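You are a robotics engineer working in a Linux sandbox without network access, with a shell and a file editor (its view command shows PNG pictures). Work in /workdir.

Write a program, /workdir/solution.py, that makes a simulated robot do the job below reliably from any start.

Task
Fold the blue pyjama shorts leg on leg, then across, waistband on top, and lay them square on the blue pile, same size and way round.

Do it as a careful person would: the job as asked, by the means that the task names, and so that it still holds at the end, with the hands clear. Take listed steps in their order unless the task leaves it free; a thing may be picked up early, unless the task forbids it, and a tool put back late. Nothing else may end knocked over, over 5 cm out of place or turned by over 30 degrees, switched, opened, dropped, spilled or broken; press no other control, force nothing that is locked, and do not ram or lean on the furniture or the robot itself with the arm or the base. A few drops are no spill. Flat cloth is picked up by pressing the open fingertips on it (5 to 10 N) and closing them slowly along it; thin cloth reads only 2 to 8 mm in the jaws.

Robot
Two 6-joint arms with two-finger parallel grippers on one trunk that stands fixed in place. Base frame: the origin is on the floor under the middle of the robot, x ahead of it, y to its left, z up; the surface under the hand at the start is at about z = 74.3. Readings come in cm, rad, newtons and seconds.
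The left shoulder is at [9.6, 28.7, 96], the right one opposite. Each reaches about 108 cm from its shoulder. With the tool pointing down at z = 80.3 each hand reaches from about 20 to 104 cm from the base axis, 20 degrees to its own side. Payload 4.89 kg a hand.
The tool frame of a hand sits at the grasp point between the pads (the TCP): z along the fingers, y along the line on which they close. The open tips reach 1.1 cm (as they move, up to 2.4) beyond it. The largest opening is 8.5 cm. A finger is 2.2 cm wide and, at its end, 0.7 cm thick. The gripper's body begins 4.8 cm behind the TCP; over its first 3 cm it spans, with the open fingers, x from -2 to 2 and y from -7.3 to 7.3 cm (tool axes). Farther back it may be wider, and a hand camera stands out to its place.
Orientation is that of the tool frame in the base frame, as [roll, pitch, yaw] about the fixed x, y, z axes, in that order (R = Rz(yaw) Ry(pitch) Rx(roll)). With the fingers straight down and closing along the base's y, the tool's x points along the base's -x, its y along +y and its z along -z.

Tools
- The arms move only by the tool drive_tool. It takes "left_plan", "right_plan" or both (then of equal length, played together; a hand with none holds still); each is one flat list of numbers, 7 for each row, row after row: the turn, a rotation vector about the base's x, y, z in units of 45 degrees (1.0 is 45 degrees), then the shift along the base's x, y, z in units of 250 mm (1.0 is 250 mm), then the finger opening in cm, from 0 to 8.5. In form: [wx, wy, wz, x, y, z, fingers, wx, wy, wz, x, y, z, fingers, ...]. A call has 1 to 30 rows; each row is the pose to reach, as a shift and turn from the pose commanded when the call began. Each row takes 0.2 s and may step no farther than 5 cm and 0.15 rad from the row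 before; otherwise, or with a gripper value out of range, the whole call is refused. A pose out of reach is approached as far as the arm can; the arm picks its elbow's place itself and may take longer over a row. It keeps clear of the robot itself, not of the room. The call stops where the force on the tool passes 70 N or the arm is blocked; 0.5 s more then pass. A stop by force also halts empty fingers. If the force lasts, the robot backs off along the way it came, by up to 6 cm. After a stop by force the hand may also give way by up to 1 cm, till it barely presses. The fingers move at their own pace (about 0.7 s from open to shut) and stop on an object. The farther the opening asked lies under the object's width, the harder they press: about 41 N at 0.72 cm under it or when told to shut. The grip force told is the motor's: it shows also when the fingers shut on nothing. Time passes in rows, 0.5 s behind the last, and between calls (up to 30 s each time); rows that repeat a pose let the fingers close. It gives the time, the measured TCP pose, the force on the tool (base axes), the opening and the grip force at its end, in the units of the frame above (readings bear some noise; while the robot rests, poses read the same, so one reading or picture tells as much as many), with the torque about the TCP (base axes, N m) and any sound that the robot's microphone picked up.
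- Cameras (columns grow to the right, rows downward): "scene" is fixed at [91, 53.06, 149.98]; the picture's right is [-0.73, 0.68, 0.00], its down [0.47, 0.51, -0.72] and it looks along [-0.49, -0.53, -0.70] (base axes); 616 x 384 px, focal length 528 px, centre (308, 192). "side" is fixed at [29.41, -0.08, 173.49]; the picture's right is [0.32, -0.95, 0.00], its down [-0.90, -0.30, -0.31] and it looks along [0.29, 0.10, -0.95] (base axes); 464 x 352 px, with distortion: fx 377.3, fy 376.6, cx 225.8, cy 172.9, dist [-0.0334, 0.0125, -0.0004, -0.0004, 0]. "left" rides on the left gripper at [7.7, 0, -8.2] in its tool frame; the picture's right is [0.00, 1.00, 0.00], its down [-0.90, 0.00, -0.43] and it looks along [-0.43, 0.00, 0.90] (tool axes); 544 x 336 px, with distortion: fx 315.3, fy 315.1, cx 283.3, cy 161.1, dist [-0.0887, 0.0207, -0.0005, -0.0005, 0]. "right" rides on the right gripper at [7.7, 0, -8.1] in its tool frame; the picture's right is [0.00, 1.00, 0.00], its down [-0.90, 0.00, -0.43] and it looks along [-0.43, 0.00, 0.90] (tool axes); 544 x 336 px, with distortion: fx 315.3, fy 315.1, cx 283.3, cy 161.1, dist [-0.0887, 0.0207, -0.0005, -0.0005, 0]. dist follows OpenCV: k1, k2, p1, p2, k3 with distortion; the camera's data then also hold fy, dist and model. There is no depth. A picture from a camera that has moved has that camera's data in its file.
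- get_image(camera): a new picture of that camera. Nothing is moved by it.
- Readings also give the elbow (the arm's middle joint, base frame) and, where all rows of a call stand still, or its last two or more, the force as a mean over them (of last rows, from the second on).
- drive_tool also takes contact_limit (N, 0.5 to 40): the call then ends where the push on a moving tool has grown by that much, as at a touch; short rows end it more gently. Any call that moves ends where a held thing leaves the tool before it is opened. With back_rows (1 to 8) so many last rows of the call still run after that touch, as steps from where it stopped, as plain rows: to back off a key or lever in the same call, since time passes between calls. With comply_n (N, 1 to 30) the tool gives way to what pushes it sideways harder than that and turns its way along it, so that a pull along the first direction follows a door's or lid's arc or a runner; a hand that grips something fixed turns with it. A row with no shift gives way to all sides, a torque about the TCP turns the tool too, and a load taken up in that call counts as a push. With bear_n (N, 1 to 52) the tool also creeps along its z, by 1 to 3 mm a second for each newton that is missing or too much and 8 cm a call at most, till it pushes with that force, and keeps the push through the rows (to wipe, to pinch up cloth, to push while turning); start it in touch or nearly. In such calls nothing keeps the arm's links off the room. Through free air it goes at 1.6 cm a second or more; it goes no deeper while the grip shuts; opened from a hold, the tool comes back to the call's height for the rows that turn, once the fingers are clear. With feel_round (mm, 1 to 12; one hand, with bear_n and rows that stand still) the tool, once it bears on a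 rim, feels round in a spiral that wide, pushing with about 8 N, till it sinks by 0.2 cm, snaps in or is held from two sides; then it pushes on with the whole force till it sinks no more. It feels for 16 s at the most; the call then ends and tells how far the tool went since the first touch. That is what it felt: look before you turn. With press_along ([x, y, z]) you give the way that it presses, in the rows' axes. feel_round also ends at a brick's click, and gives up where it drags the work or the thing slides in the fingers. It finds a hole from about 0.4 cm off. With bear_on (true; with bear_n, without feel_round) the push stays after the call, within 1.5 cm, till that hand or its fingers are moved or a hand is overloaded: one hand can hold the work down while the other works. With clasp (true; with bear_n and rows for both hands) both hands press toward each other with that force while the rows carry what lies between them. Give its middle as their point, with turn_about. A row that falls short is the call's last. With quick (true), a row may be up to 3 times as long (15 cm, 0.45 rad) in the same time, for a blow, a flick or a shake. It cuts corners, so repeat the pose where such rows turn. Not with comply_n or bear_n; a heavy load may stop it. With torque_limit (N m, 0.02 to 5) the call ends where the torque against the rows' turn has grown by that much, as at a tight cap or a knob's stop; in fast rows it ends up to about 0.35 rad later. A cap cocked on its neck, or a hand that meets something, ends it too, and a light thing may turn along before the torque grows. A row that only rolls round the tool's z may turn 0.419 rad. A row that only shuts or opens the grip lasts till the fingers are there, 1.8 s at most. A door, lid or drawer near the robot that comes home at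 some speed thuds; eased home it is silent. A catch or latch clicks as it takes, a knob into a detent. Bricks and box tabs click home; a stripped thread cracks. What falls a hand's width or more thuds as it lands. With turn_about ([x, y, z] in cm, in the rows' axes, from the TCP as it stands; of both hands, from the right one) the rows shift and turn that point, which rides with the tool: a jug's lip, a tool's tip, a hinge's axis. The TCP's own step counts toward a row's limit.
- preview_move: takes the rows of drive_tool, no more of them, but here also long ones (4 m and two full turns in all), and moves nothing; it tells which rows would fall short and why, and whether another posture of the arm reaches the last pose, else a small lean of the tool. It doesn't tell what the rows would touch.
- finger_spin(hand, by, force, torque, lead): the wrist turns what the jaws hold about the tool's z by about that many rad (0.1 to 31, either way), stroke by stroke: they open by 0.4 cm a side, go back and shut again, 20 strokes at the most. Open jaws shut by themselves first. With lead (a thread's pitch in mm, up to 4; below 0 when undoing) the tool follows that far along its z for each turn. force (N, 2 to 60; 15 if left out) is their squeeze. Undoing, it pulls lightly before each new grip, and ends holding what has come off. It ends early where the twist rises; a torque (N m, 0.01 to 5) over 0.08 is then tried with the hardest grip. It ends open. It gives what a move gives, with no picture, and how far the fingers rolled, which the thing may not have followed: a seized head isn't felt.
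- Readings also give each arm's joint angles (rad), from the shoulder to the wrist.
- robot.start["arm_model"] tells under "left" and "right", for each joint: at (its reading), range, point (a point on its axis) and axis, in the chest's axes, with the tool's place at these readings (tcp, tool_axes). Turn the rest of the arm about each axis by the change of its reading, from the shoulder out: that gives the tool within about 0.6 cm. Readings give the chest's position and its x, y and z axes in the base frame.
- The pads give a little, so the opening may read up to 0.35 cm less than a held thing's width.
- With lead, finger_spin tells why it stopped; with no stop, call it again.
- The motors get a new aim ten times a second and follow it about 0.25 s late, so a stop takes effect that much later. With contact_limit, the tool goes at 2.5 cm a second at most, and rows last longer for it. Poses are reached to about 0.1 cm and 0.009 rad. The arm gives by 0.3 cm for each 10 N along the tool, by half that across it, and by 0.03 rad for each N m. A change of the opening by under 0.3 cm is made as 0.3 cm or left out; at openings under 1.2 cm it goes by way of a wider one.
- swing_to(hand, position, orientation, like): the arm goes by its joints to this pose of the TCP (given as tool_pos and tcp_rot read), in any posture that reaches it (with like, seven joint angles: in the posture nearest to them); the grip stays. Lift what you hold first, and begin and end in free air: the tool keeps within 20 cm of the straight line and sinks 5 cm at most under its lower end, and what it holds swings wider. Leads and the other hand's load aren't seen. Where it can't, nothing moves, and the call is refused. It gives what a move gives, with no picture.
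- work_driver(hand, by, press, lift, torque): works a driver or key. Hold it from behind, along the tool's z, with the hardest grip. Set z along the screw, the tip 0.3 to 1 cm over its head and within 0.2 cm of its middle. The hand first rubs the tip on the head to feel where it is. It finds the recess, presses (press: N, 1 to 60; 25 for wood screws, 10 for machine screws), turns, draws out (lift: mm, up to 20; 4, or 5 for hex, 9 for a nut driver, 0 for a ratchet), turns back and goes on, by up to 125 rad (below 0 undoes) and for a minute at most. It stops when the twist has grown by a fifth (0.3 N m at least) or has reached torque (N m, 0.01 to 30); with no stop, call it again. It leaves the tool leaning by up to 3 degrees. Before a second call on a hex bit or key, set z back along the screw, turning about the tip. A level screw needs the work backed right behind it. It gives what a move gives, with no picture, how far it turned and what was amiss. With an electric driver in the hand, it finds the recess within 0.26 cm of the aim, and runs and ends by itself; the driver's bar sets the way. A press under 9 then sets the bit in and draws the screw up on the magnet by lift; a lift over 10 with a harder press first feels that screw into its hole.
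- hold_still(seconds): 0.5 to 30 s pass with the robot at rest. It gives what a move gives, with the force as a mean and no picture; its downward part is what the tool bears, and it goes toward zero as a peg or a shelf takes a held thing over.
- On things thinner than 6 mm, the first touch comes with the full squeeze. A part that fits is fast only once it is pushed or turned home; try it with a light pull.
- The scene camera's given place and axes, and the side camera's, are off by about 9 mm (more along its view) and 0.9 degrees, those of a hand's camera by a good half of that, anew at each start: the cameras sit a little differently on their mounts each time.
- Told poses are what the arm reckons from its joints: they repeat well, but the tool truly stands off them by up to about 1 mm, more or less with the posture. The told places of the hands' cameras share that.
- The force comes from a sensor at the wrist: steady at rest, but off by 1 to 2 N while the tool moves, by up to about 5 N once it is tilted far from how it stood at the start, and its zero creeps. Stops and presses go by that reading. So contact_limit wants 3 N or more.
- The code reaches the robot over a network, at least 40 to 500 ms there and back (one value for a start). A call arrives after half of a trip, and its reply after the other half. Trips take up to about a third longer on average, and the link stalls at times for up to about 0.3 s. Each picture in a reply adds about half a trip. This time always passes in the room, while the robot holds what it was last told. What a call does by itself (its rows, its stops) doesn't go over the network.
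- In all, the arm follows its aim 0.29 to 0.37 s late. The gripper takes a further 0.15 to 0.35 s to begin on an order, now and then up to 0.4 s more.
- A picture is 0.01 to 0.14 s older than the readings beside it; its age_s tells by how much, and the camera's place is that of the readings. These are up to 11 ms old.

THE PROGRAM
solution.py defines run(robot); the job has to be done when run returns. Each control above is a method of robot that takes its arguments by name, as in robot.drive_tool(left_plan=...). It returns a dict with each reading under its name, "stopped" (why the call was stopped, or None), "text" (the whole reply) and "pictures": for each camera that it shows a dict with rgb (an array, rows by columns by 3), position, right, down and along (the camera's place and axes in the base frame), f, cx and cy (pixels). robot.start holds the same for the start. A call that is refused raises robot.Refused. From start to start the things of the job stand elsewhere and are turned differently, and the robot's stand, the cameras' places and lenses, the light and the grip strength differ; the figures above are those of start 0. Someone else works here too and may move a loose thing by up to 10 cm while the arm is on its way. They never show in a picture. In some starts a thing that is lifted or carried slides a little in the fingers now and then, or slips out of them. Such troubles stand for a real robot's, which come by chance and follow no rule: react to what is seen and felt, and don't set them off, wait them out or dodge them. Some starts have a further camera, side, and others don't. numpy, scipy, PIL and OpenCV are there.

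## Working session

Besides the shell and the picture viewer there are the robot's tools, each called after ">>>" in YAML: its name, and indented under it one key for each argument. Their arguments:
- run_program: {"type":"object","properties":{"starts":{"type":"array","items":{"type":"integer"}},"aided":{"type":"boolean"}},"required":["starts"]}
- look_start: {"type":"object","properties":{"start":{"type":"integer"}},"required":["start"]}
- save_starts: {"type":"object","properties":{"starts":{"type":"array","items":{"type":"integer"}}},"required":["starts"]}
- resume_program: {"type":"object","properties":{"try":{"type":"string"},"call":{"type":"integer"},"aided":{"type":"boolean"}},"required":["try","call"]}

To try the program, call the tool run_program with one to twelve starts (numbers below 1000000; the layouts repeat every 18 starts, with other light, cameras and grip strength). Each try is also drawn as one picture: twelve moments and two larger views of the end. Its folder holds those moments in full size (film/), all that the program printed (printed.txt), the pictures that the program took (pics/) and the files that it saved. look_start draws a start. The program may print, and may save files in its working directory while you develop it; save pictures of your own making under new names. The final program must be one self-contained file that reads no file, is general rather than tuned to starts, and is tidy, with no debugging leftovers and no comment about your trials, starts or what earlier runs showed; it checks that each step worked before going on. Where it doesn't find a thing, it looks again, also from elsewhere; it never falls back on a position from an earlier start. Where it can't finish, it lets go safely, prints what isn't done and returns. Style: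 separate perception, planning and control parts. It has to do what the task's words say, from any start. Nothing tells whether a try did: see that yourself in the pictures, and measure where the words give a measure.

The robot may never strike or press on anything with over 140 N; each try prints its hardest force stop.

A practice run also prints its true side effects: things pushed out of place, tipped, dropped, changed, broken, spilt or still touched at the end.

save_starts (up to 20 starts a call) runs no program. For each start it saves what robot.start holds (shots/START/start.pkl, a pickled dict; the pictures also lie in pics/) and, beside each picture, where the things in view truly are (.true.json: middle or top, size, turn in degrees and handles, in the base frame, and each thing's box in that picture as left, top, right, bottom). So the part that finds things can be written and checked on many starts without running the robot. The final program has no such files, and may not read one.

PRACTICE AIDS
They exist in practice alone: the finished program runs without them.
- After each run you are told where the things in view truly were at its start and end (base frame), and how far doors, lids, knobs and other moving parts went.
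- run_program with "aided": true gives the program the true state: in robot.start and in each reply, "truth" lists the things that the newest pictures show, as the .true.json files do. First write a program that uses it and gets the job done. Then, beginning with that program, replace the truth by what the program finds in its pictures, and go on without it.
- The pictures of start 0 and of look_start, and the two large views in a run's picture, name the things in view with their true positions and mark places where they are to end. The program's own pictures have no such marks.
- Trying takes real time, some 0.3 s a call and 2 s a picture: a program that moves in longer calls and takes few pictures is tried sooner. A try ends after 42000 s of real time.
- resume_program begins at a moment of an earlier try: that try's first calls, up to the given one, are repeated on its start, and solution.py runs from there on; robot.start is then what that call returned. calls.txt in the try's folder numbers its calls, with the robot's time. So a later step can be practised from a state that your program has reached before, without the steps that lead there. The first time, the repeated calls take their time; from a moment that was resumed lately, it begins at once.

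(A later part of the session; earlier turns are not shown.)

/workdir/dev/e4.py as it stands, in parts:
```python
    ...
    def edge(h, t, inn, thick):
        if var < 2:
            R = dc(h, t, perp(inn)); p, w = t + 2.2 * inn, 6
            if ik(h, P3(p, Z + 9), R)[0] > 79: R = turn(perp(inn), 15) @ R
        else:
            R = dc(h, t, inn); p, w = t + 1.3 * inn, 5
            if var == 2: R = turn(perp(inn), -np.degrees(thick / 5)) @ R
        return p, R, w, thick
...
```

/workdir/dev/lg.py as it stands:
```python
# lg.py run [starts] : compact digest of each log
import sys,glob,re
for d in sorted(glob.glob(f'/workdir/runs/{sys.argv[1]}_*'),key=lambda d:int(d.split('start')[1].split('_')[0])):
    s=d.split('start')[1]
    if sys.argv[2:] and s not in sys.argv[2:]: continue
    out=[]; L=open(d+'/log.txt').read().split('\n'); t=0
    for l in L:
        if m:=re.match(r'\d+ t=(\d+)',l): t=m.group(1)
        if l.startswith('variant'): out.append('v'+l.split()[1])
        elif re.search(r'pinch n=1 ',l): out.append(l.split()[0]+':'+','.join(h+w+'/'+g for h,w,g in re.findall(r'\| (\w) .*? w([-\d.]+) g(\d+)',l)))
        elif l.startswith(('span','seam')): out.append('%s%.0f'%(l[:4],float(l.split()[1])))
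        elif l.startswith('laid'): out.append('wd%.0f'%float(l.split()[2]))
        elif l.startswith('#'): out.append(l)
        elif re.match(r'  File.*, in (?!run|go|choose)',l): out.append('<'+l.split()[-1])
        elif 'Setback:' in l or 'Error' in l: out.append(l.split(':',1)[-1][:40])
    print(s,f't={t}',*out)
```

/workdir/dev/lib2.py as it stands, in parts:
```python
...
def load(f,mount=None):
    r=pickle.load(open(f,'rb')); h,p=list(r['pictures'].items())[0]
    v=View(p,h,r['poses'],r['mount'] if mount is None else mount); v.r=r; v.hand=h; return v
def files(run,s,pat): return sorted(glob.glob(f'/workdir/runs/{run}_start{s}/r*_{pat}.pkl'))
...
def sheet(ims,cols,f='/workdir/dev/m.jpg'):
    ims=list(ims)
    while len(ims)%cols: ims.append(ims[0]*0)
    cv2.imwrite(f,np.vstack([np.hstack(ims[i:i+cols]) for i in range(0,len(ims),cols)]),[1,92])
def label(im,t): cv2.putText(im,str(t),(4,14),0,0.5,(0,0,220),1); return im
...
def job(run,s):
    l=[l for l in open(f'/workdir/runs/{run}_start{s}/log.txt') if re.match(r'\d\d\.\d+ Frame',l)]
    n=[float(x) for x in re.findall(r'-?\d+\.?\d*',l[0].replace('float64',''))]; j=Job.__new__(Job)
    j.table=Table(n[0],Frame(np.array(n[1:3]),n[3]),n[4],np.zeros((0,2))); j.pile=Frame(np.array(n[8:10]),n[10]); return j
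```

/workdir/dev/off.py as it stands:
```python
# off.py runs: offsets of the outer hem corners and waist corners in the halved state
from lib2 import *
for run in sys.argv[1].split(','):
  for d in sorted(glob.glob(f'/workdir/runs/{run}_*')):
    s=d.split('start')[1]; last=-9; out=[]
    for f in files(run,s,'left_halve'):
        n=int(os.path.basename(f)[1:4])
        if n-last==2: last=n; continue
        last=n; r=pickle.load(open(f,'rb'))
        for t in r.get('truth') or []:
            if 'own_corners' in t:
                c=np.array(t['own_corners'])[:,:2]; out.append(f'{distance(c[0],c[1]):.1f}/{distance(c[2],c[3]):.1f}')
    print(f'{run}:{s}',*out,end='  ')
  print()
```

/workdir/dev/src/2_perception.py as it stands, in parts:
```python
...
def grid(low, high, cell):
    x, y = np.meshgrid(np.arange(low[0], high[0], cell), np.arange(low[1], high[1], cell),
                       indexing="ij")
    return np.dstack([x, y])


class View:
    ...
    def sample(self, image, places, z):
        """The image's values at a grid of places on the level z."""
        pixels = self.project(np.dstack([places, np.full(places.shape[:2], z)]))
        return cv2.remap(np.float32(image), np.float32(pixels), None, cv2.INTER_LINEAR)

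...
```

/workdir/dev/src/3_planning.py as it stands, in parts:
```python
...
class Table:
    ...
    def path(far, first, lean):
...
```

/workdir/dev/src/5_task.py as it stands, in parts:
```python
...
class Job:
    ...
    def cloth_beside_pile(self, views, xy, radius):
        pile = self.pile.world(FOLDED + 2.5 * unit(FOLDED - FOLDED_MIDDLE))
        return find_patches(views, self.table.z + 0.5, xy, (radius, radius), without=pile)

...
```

```bash
cd /workdir/dev; python lg.py 039; python off.py 039; python fin.py 039 all 4
```

```text
1026 t=369 v3.0/0 45:l0.75/8 57:r0.68/17 # !! there is no cloth in the left hand | # pick 724 h 80:l0.53/5 94:r0.6/3 span63 # pick 1588 W 115:l0.75/18,r0.45/26 span29 # legs 1723 -44 6.0 # legs 1723 -44 6.0 # tips -1.3 8.5 [ 6. 37.] # legs 1783 -44 1.6 # tips -0.6 3.0 [ 7. 37.] # halving left -16 60 144:l0.75/25,r0.35/26 span38 # pile 0.4 # halved 1162 47.0 # 0.0 18.7 28.3 164:l0.8/17,r1.0/24 # ahead [ 4.  -4.2] # beyond [ 1.  -0.4  0.6  0.7] # DONE 6.2
1027 t=347 v4.6/0 43:l0.48/17 55:r0.24/35 span42 72:l0.36/95 span64 # pick 1694 W 101:l0.36/95,r0.56/19 span32 # legs 1926 -44 8.5 # legs 1926 -44 8.5 # tips 1.2 10.8 [ 7. 28.] # legs 1981 -44 3.6 # tips 0.7 4.5 [ 8. 28.] # halving left -3 20 132:l0.68/27,r0.32/95 span39 # pile 0.5 # halved 1139 45.2 # -0.4 18.0 28.8 151:l0.64/76,r0.72/78 # ahead [ 4.  -2.9] # beyond [ 0.4  0.7  0.6 -0.6] # DONE 6.3
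1029 t=346 v3.0/-0.8 45:l0.36/79 58:r0.25/78 span43 75:l0.36/31 span65 # pick 1879 W 104:l0.5/18,r0.36/80 span33 # legs 1835 -45 9.8 # legs 1835 -45 9.8 # tips 0.8 13.0 [ 7. 32.] # legs 1856 -45 2.6 # tips 0.4 3.0 [ 8. 32.] # halving left 0 40 131:l0.43/48,r0.4/17 span38 # pile 0.5 # halved 1165 44.7 # -0.4 18.9 29.2 150:l0.72/61,r0.72/55 # ahead [ 3.9 -2.9] # beyond [ 0.1 -0.1  0.7  0. ] # DONE 6.2
1030 t=331 v4.6/-0.8 45:l0.28/96 58:r0.21/96 span42 75:l0.21/96 span62 # pick 1656 W 104:l0.24/97,r0.35/96 span32 # legs 1887 -44 6.0 # legs 1887 -44 6.0 # tips 3.5 8.6 [ 5. 29.] # legs 1908 -45 4.2 # tips 1.6 6.0 [ 4. 29.] # halving left 32 0 133:l0.45/96,r0.35/36 span38 # pile 0.4 # halved 1194 47.0 # -0.8 18.9 28.5 155:l0.66/79,r0.73/18 # ahead [ 3.9 -3.7] # beyond [ 2.3  1.4  0.6 -0.2] # DONE 6.3
1031 t=337 v3.0/0 46:l0.67/10 58:r0.32/7 span43 75:l0.51/6 span66 # pick 1895 W 105:l0.83/5,r0.51/17 span32 # legs 1978 -45 5.5 # legs 1978 -45 5.5 # tips 2.4 7.1 [ 7. 30.] # legs 2000 -45 2.4 # tips 0.9 2.6 [ 7. 30.] # halving left 16 0 133:l0.8/21,r0.4/8 span38 # pile 0.6 # halved 1144 44.7 # -0.3 18.5 28.3 153:l1.04/23,r0.83/22 # ahead [ 3.9 -3.2] # beyond [ 1.8  1.4  0.7 -0.6] # DONE 6.9
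1032 t=403 v4.6/0 43:l0.2/53 55:r0.32/47 span42 72:l0.32/54 span64 # pick 1861 W 105:l0.6/13,r0.4/53 span33 # legs 1813 -45 11.0 # legs 1813 -45 11.0 # tips 0.5 14.5 [ 7. 32.] # legs 1829 -45 5.0 # tips -0.3 6.2 [ 8. 33.] # halving left -2 20 133:l0.48/53,r0.36/20 span38 # pile 0.5 # halved 1200 45.5 # -0.5 19.6 29.4 151:l0.72/36,r0.68/38 # ahead [-0.1 -2.3] # beyond [ 0.  -0.2  0.7  0.5] # DONE 6.2
1034 t=329 v3.0/-0.8 45:l0.35/74 57:r0.35/19 span40 74:l0.53/11 span63 # pick 1894 W 107:l0.35/74,r0.35/73 span32 # legs 1830 -46 10.2 # legs 1830 -46 10.2 # tips 0.4 13.4 [ 7. 33.] # legs 1866 -45 2.4 # tips -0.2 3.4 [ 8. 33.] # halving left 8 0 134:l0.55/15,r0.33/73 span39 # pile 0.4 # halved 1179 45.2 # -0.1 19.1 28.5 152:l0.77/59,r0.77/69 # ahead [ 3.9 -3.4] # beyond [ 0.4  0.3  0.7 -0.2] # DONE 6.4
1038 t=408 v4.6/-0.8 45:l0.2/72 58:r0.35/72 span44 75:l0.4/8 span63 # pick 1726 W 105:l0.29/72,r0.53/9 span28 # pick 1894 W 125:l0.53/10,r0.73/26 span30 # legs 1950 -42 3.8 # legs 1950 -42 3.8 # tips 1.7 5.9 [ 5. 30.] # halving left 18 0 139:l0.68/17,r0.33/72 span36 # pile 0.4 # halved 1127 45.5 # 0.1 18.9 27.8 160:l0.73/17,r0.88/56 # ahead [ 4.  -3.9] # beyond [ 0.6 -0.3  0.7 -0.6] # DONE 7.2
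1039 t=335 v3.0/0 44:l0.76/9 57:r0.23/40 span42 75:l0.72/4 span62 # pick 1895 W 107:l0.43/4,r0.65/8 span33 # legs 1933 -46 10.4 # legs 1933 -46 10.4 # tips -0.3 13.2 [12. 31.] # legs 1947 -46 2.8 # tips 0.2 3.2 [13. 31.] # halving left -2 0 135:l0.56/28,r0.56/4 span39 # pile 0.6 # halved 1170 46.3 # -0.4 19.2 29.1 154:l0.85/29,r0.79/29 # ahead [ 4. -3.] # beyond [ 0.1 -0.2  0.6  0.1] # DONE 5.9
1040 t=348 v4.6/0 43:l0.67/8 55:r0.2/81 span43 71:l0.43/18 span64 # pick 1919 W 104:l0.55/13,r0.43/80 span32 # legs 1876 -45 10.4 # legs 1876 -45 10.4 # tips 0.3 12.4 [ 8. 32.] # legs 1899 -45 5.0 # tips 0.1 5.6 [ 9. 32.] # halving left -1 0 130:l0.49/55,r0.35/22 span39 # pile 0.4 # halved 1191 45.6 # -0.5 19.4 29.1 148:l0.72/62,r0.67/66 # ahead [ 4.  -2.9] # beyond [0.4 0.1 0.5 0.6] # DONE 5.9
1042 t=347 v3.0/-0.8 44:l0.59/6 56:r0.35/9 span42 73:l0.62/7 span64 # pick 1564 W 101:l0.43/14,r0.27/32 span33 # legs 1882 -45 10.9 # legs 1882 -45 10.9 # tips 0.4 14.1 [ 5. 20.] # legs 1902 -45 2.4 # tips -0.4 3.1 [ 6. 21.] # halving left 20 40 128:l0.55/46,r0.43/9 span39 # pile 3.3 # halved 1169 45.8 # 0.0 19.0 28.5 147:l0.74/70,r0.82/51 # ahead [ 4.  -3.1] # beyond [-0.4  0.4  0.2 -0.6] # DONE 6.1
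1043 t=656 v4.6/-0.8 43:l0.21/32 56:r0.63/4 span44 73:l0.38/31 span61 # pick 1733 W 108:l0.53/20,r0.45/31 span31 # legs 1773 -44 8.0 # legs 1773 -44 8.0 # tips 0.7 10.2 [ 5. 29.] # legs 1810 -44 4.4 # tips 0.1 5.4 [ 5. 30.] # halving left 14 20 142:l0.73/6,r0.45/19 span39 # pile 0.6 # halved 1301 45.4 # 1.3 22.3 33.9 # !! leg does not lie neatly on leg | # pick 1297 h 176:l0.53/31 189:r0.8/4 span28 206:l0.77/5 span27 225:r0.35/32 span60 # pick 1337 w 248:l0.35/3,r0.53/7 span62 # pick 1560 W 271:l0.59/8,r0.66/6 span32 # legs 1736 -45 8.8 # legs 1736 -45 8.8 # tips 1.3 12.8 [ 3. 31.] # legs 1760 -45 3.6 # tips 0.0 5.4 [ 4. 31.] # halving left 13 20 302:l0.73/6,r0.35/32 span40 # pile 0.5 # halved 1132 45.6 # -0.4 18.9 28.0 325:l0.84/30,r1.15/27 # ahead [-4.6 -0.3] # beyond [-0.6  1.1  1.3 -0.3] # DONE 7.1
039:1026 3.6/1.3  039:1027 4.8/1.3  039:1029 1.3/0.9  039:1030 3.8/2.9  039:1031 8.8/1.3  039:1032 3.9/1.1  039:1034 0.2/0.8  039:1038 1.7/3.3  039:1039 2.0/0.3  039:1040 5.3/1.1  039:1042 1.8/1.4  039:1043 19.9/4.6 0.7/0.9  
1026 {'top_z': 80.7} 6.2 [[-7.8, -31.0], [-0.0, -0.3], [-26.5, -3.1], [-26.5, -28.8]]
1026 [-28.12 -30.92] [ 1.02 -0.36] [29.14 30.57]
1027 {'top_z': 81.0} 6.3 [[-7.4, -27.6], [-0.4, 0.4], [-26.6, -0.2], [-25.8, -28.9]]
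1027 [-28.1  -29.84] [0.37 0.8 ] [28.47 30.64]
1029 {'top_z': 80.2} 6.2 [[-26.7, -28.8], [-6.9, -28.3], [-0.7, -1.0], [-26.0, -1.0]]
1029 [-28.3  -30.15] [-0.23 -0.04] [28.06 30.11]
1030 {'top_z': 80.5} 6.3 [[-26.8, -27.9], [-7.8, -29.5], [-0.6, 1.0], [-26.5, -1.7]]
1030 [-28.1  -29.94] [2.1 1.5] [30.2  31.45]
1031 {'top_z': 80.4} 6.9 [[-26.0, -27.5], [-5.2, -29.0], [-0.2, -0.6], [-25.5, -0.8]]
1031 [-28.16 -29.49] [1.83 1.51] [29.99 31.  ]
1032 {'top_z': 79.4} 6.2 [[-27.1, -29.3], [-7.2, -28.6], [-0.2, -1.4], [-26.8, -1.0]]
1032 [-28.18 -30.64] [ 0.22 -0.07] [28.41 30.58]
1034 {'top_z': 80.7} 6.4 [[-25.9, -28.6], [-7.2, -28.5], [0.3, -0.9], [-26.6, -0.6]]
1034 [-28.12 -29.92] [0.17 0.34] [28.28 30.26]
1038 {'top_z': 81.0} 7.2 [[-26.7, -27.3], [-8.4, -29.2], [-1.0, -1.1], [-27.1, -2.7]]
1038 [-28.34 -29.53] [ 0.27 -0.28] [28.61 29.26]
1039 {'top_z': 79.4} 5.9 [[-26.8, -29.7], [-7.4, -29.5], [-0.3, -1.0], [-26.7, -1.0]]
1039 [-28.16 -30.27] [-0.08 -0.18] [28.08 30.09]
1040 {'top_z': 80.1} 5.9 [[-26.8, -28.9], [-8.4, -30.5], [0.0, -1.2], [-26.5, -1.0]]
1040 [-28.05 -30.66] [0.19 0.15] [28.24 30.81]
1042 {'top_z': 79.8} 6.1 [[-8.4, -32.3], [0.1, -4.0], [-26.2, -2.4], [-27.6, -29.0]]
1042 [-28.39 -32.48] [-0.29 -2.47] [28.1 30. ]
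1043 {'top_z': 81.4} 7.1 [[-27.6, -27.7], [-8.1, -27.1], [-1.5, 0.6], [-28.0, -0.9]]
1043 [-28.85 -30.09] [-0.26  1.11] [28.6 31.2]
```

View /workdir/dev/m.jpg

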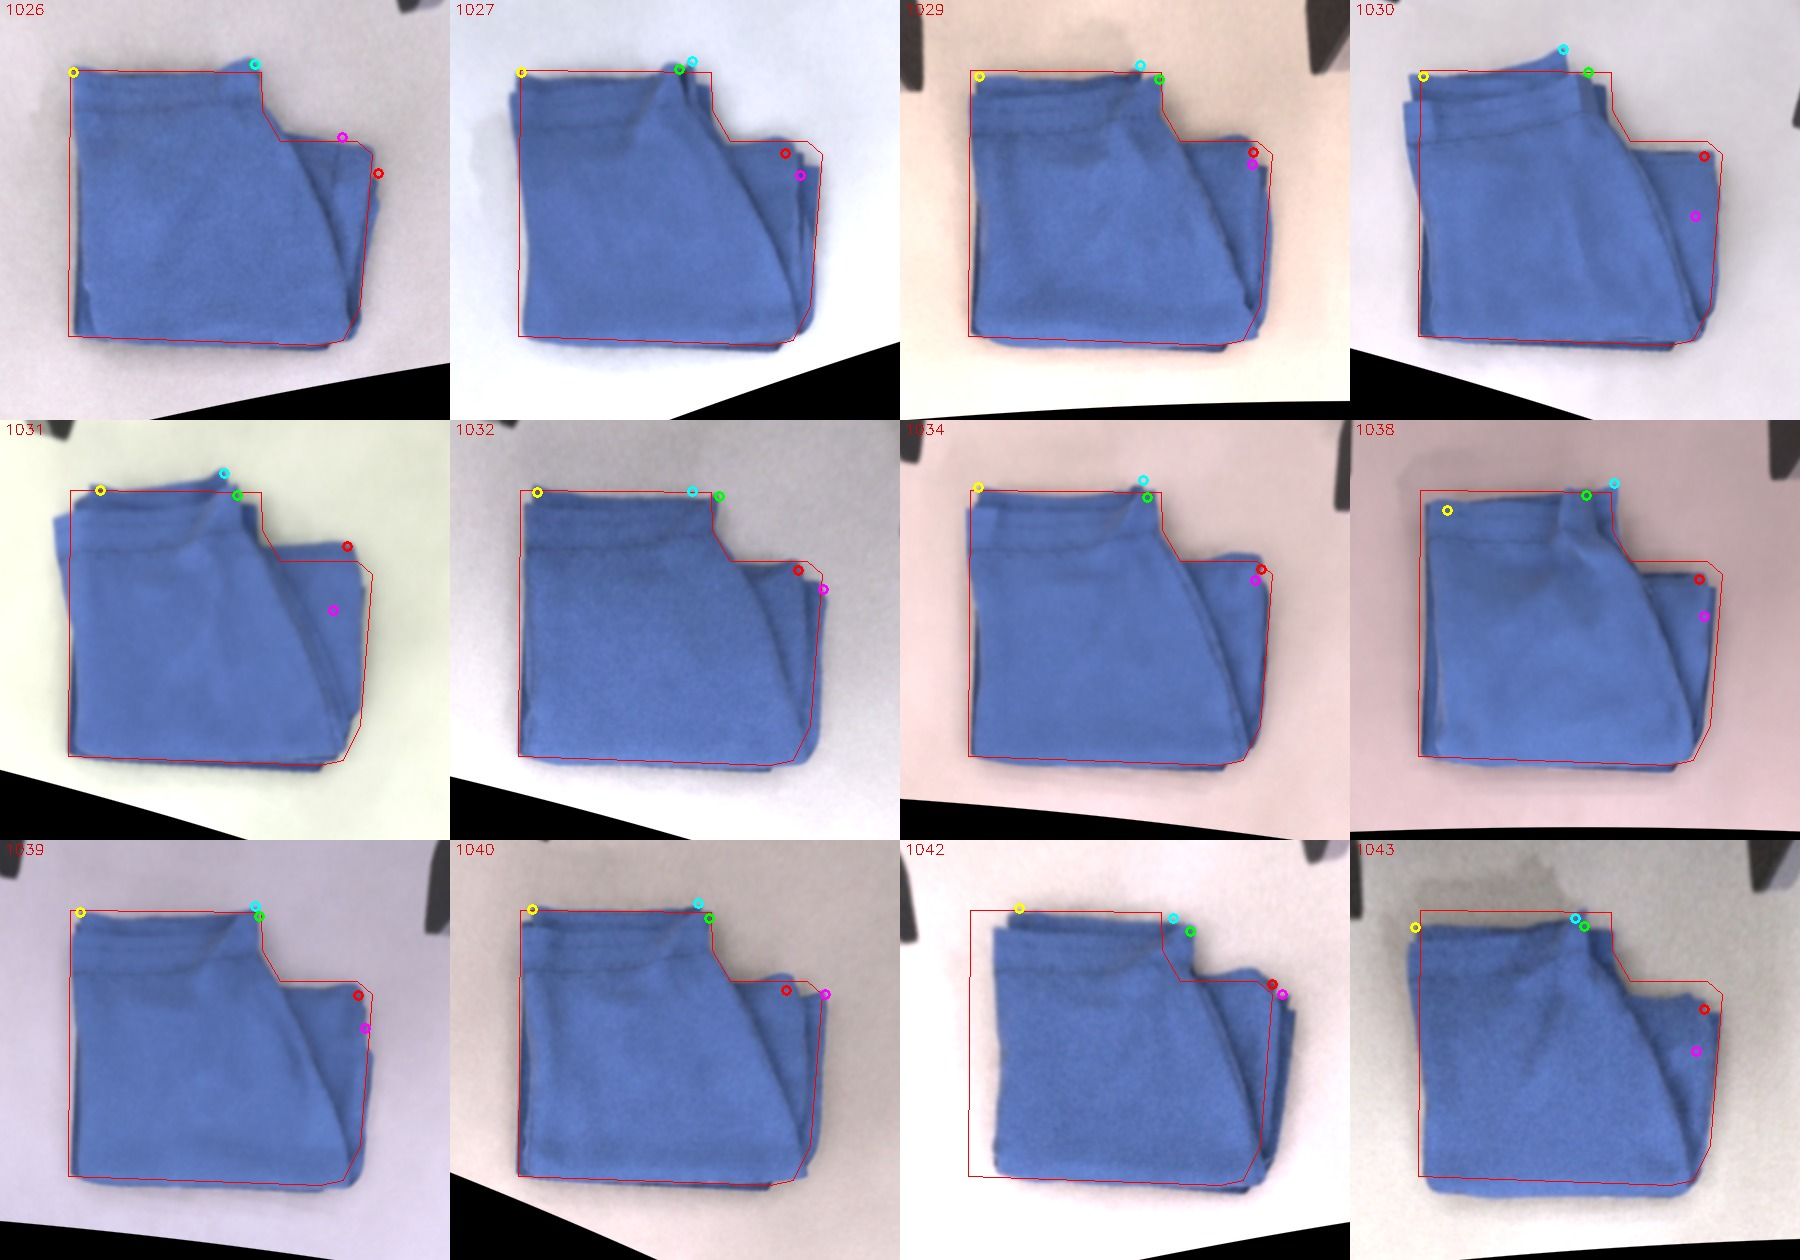

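```bash
cd /workdir/dev; cp -r src src_039; cat jv.py hv.py lib2.py; python jv.py '039:all' 6 300
```

```text
# jv.py runs : the view after each join (last left_join picture of each group)
from lib2 import *
ims=[]; cell=float(sys.argv[3]) if sys.argv[3:] else 0.2; R=np.array((28,34))
for part in sys.argv[1].split(';'):
  run,starts=part.split(':'); starts=starts.split(',')
  if starts==['all']: starts=sorted((d.split('start')[1] for d in glob.glob(f'/workdir/runs/{run}_*')),key=lambda x:int(x.split('_')[0]))
  for s in starts:
    for f in files(run,s,'left_join'):
        v=load(f)
        if 'see' not in v.r['where']: continue
        T=[t for t in v.r.get('truth') or [] if 'own_corners' in t]; j=job(run,s); z=j.table.z+.6
        try: c=j.cloth_beside_pile([v],v.eye[:2],70)[0].middle
        except IndexError: continue
        P=grid(c-R,c+R-1e-6,cell); im=v.sample(v.rgb,P,z); im=im/np.median(v.rgb[v.cloth>0],0); im=(1+(im-1)*1.6)*(.35,.45,.7)
        o=np.ascontiguousarray(np.clip(im*255,0,255).astype(np.uint8)[::-1,::-1,::-1])
        ims.append(label(o,run+':'+s+' '+os.path.basename(f)[1:4]))
sheet(ims,int(sys.argv[2]))
# hv.py run starts cols: halved shorts in the cross-fold frame with planned pinches
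from lib2 import *
log=lambda *a:None
import lib2; lib2.log=log
run,starts=sys.argv[1],sys.argv[2].split(','); cols=int(sys.argv[3])
if starts==['all']: starts=sorted((d.split('start')[1] for d in glob.glob(f'/workdir/runs/{run}_*')),key=lambda x:int(x.split('_')[0]))
ims=[]; cell=0.125
for s in starts:
    F=files(run,s,'left_halve')
    if not F: continue
    j=job(run,s); v=load(F[-1]); p=j.cloth_beside_pile([v],v.eye[:2],70)[0]
    h=[float(l.split()[3]) for l in open(f'/workdir/runs/{run}_start{s}/log.txt') if l.startswith('# halving')][-1]+j.table.front.heading
    lf=find_long_fold(p,h)
    if not lf: continue
    f=place_cross_fold(p,lf); hi=np.array((30,18)); P=f.world(grid((-25,-18),hi,cell))
    im=v.sample(v.rgb,P,j.table.z+.6); im=im/np.median(v.rgb[v.cloth>0],0); im=(1+(im-1)*1.8)*(.35,.45,.7); o=np.ascontiguousarray(np.clip(im*255,0,255).astype(np.uint8)[::-1,::-1,::-1])
    cv2.line(o,(0,240),(288,240),(0,0,255),1)
    ims.append(label(o,f'{s} sk{lf.heading-f.heading:.1f} w{np.ptp(f.local(p.edge)[:,1]):.1f}'))
sheet(ims,cols)
import sys,glob,pickle,time,os; sys.path.insert(0,'/workdir/dev')
exec(''.join(open(f).read() for f in sorted(glob.glob('/workdir/dev/src/[1-5]*.py'))))
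np.set_printoptions(precision=2,suppress=True,linewidth=200)
def load(f,mount=None):
    r=pickle.load(open(f,'rb')); h,p=list(r['pictures'].items())[0]
    v=View(p,h,r['poses'],r['mount'] if mount is None else mount); v.r=r; v.hand=h; return v
def files(run,s,pat): return sorted(glob.glob(f'/workdir/runs/{run}_start{s}/r*_{pat}.pkl'))
def top(v,places,z,mask=False):
    im=v.rgb*(0.5+0.5*v.clear[...,None]) if mask else v.rgb
    return np.ascontiguousarray(np.clip(v.sample(im,places,z)*255,0,255).astype(np.uint8)[::-1,::-1,::-1])
def sheet(ims,cols,f='/workdir/dev/m.jpg'):
    ims=list(ims)
    while len(ims)%cols: ims.append(ims[0]*0)
    cv2.imwrite(f,np.vstack([np.hstack(ims[i:i+cols]) for i in range(0,len(ims),cols)]),[1,92])
def label(im,t): cv2.putText(im,str(t),(4,14),0,0.5,(0,0,220),1); return im
import re,builtins
def job(run,s):
    l=[l for l in open(f'/workdir/runs/{run}_start{s}/log.txt') if re.match(r'\d\d\.\d+ Frame',l)]
    n=[float(x) for x in re.findall(r'-?\d+\.?\d*',l[0].replace('float64',''))]; j=Job.__new__(Job)
    j.table=Table(n[0],Frame(np.array(n[1:3]),n[3]),n[4],np.zeros((0,2))); j.pile=Frame(np.array(n[8:10]),n[10]); return j
```

View /workdir/dev/m.jpg

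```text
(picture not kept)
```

```bash
cd /workdir/dev; cat > sv.py <<'EOF'
# sv.py run starts cell [per_row]: last toward-lay, waist lay, slid, halved for each start
from lib2 import *
run,starts=sys.argv[1],sys.argv[2].split(','); cell=float(sys.argv[3]); per=int(sys.argv[4]) if sys.argv[4:] else 1
stages=sys.argv[5] if sys.argv[5:] else 'twsh'
if starts==['all']: starts=sorted((d.split('start')[1] for d in glob.glob(f'/workdir/runs/{run}_*')),key=lambda x:int(x.split('_')[0]))
R=np.array((28,34)); ims=[]
for s in starts:
    j=job(run,s); seen=[]
    for f in files(run,s,'left_*'):
        r=pickle.load(open(f,'rb')); w=r['where']
        if '/see' not in w: continue
        k='h' if 'fold_leg' in w else 's' if 'close_legs' in w else 'l' if 'lay_down' in w else None
        if k: seen.append((k,f))
        if k=='h' and not os.environ.get('LAST'): break
    groups=[]
    for k,f in seen:
        n=int(os.path.basename(f)[1:4])
        if groups and groups[-1][0]==k and n-groups[-1][2]<=3: groups[-1][2]=n; continue
        groups.append([k,f,n])
    L=[g for g in groups if g[0]=='l']; pick={'t':L[-2] if len(L)>1 else None,'w':L[-1] if L else None}
    for k in 'sh': pick[k]=next((g for g in groups[::-1] if g[0]==k and g[2]>L[-1][2]),None) if L else None
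    for k in stages:
        if not pick[k]: ims.append(np.zeros(grid(-R,R-1e-6,cell).shape[:2]+(3,),np.uint8)); continue
        f=pick[k][1]; v=load(f); z=j.table.z+.6; p=j.cloth_beside_pile([v],v.eye[:2],70)[0]; c=(p.edge.min(0)+p.edge.max(0))/2
        P=grid(c-R,c+R-1e-6,cell); im=v.sample(v.rgb,P,z); im=im/np.median(v.rgb[v.cloth>0],0); im=(1+(im-1)*1.6)*(.35,.45,.7)
        o=np.ascontiguousarray(np.clip(im*255,0,255).astype(np.uint8)[::-1,::-1,::-1])
        for t in v.r.get('truth') or []:
            if 'own_corners' in t:
                for q,col in zip([*t['own_corners'],*(t[k] for k in t if 'top_edge' in k or k=='top_middle')],[(0,0,255),(255,0,255),(0,255,0),(255,255,0),(0,255,255)]):
                    u=((c+R-q[:2])/cell).astype(int); cv2.circle(o,(int(u[1]),int(u[0])),3,col,1)
        ims.append(label(o,s+' '+os.path.basename(f)[1:4]))
sheet(ims,len(stages)*per)
EOF
python - <<'EOF'
import pickle,glob
r=pickle.load(open(sorted(glob.glob('/workdir/runs/039_start1031/r*halve*'))[-1],'rb'))
print([t for t in r['truth'] if 'own_corners' in t])
EOF
python sv.py 039 1026,1027,1030,1031,1040,1043 0.16
```

```text
[{'name': 'blue pyjama shorts', 'centre': [74.0, 7.9, 74.1], 'corners': [[53.2, -11.4, 73.9], [98.0, 7.9, 74.5], [92.9, 24.5, 75.4], [49.6, 13.9, 75.0]], 'top_z': 77.8, 'own_corners': [[53.5, -11.1, 75.2], [52.6, -2.3, 76.3], [96.9, 7.3, 77.0], [98.0, 7.9, 74.5]], 'lies_open': 0.48, 'neck': [95.4, 20.1, 75.0]}]
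```

View /workdir/dev/m.jpg

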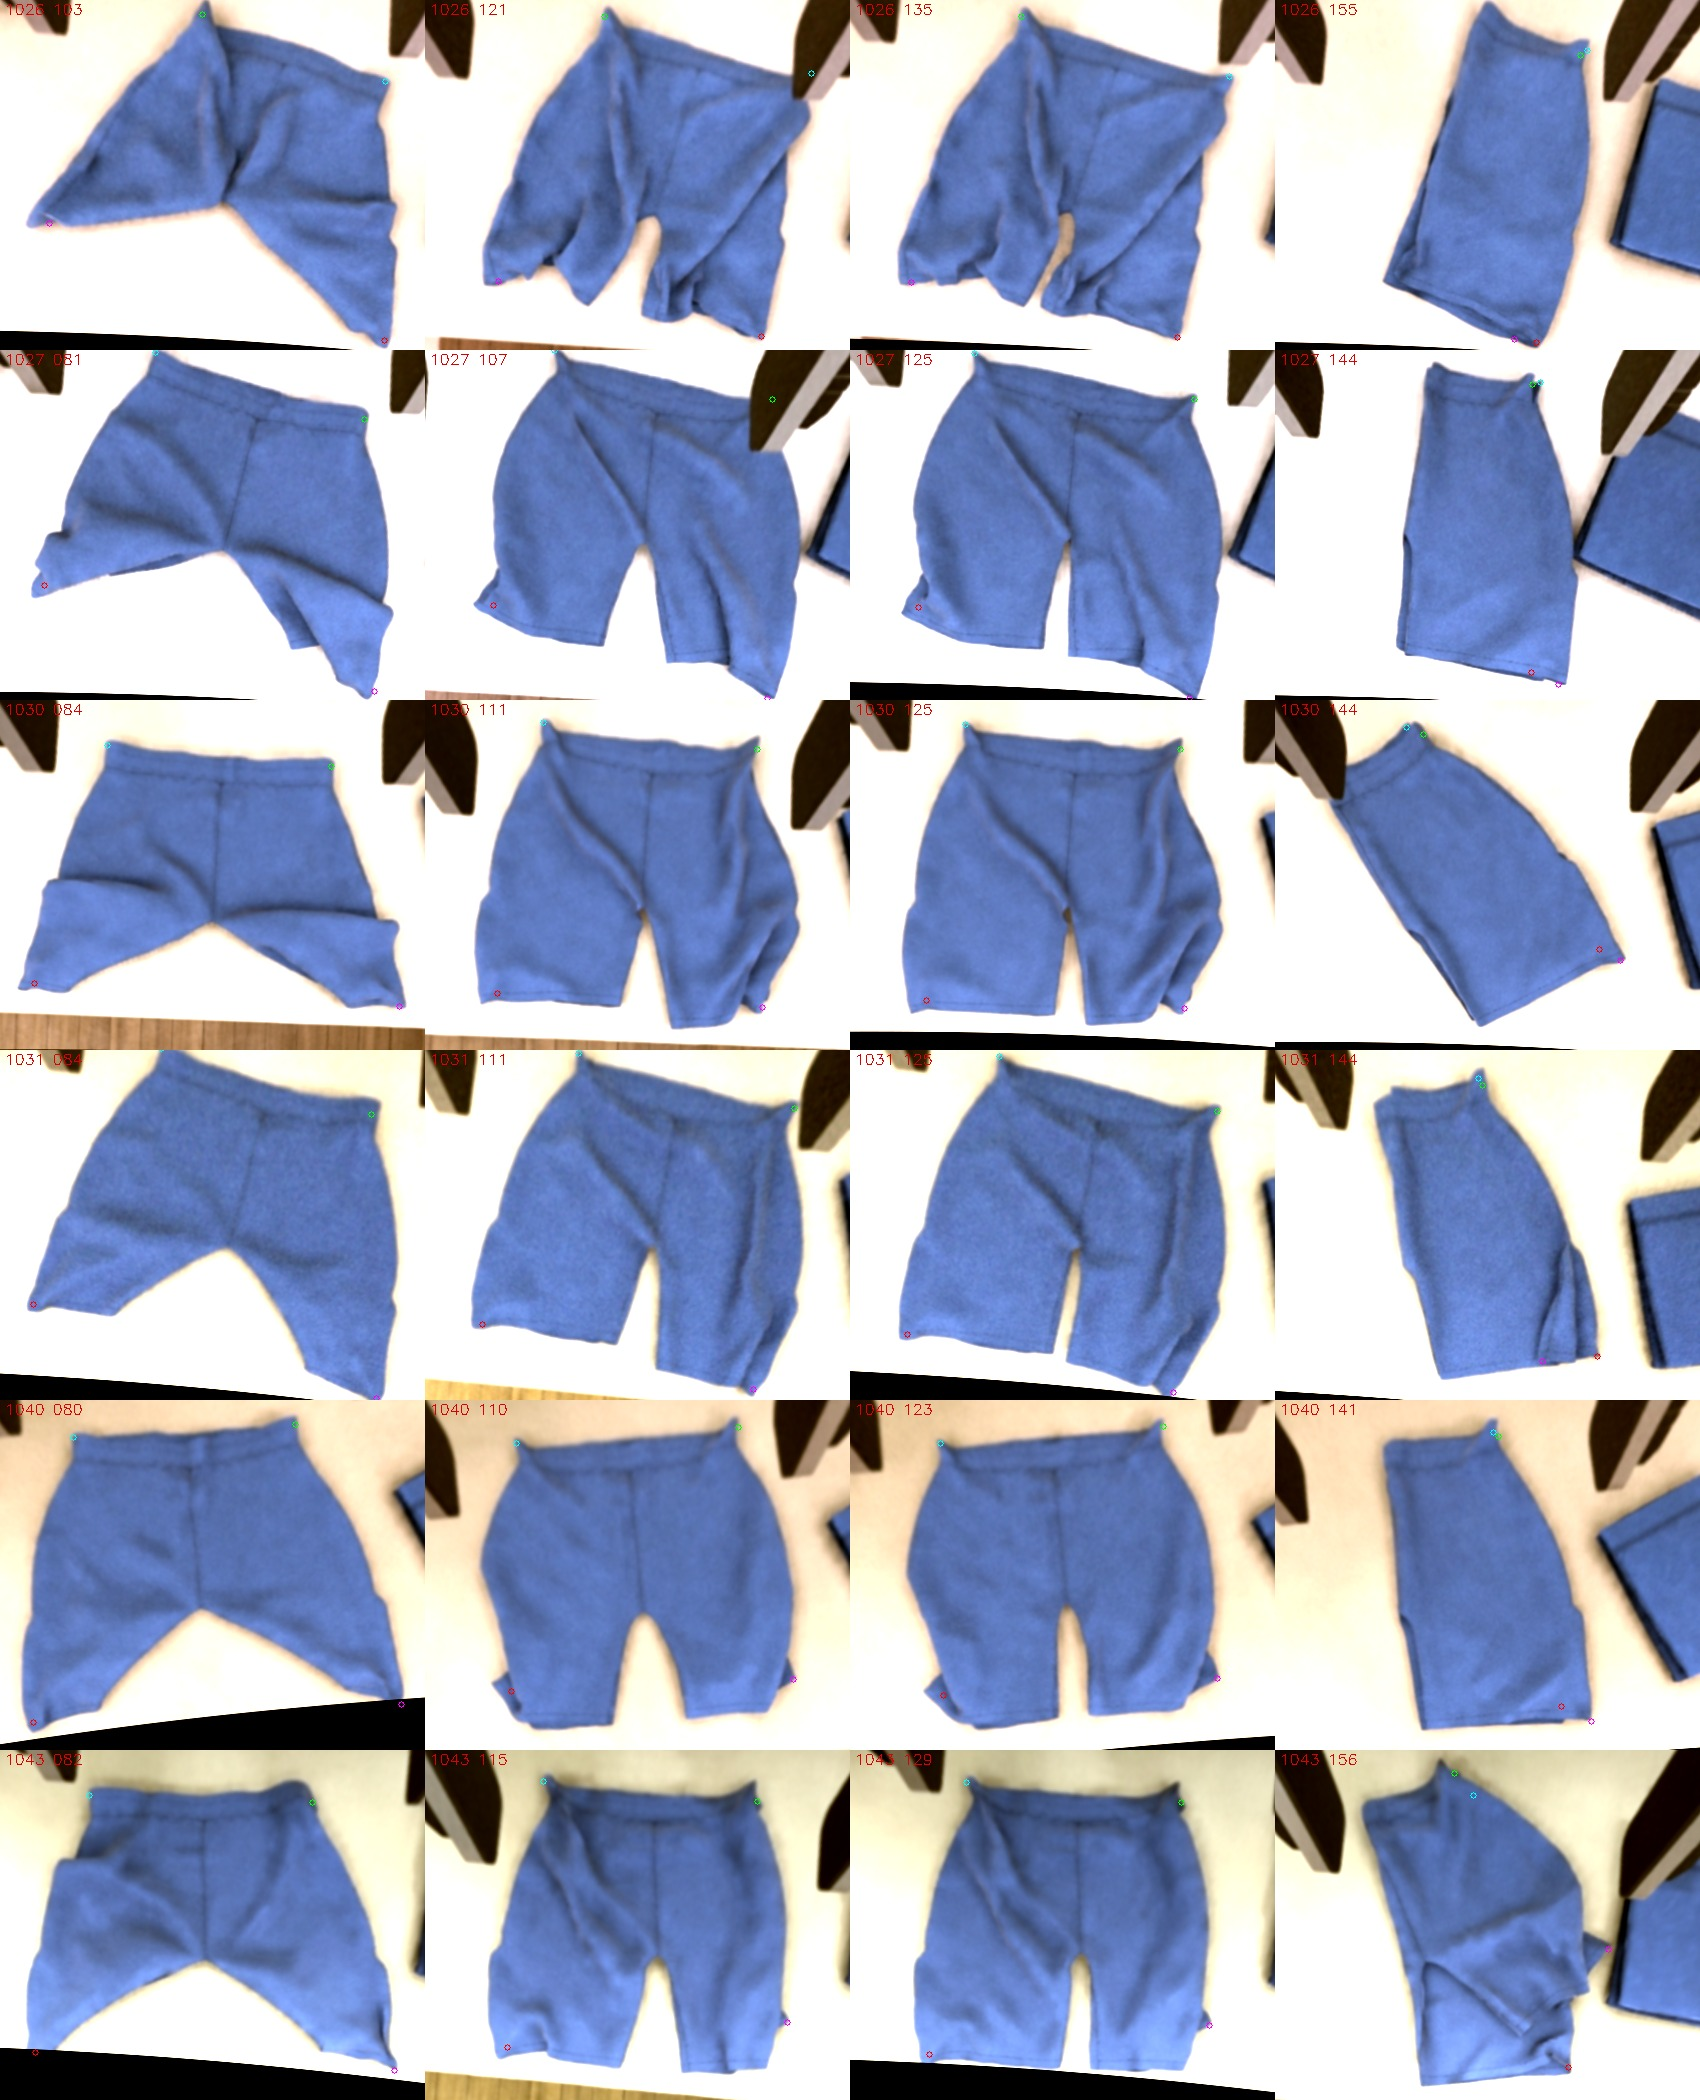

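```bash
cd /workdir/dev; python hv.py 039 all 6
```

```text
(no output)
```

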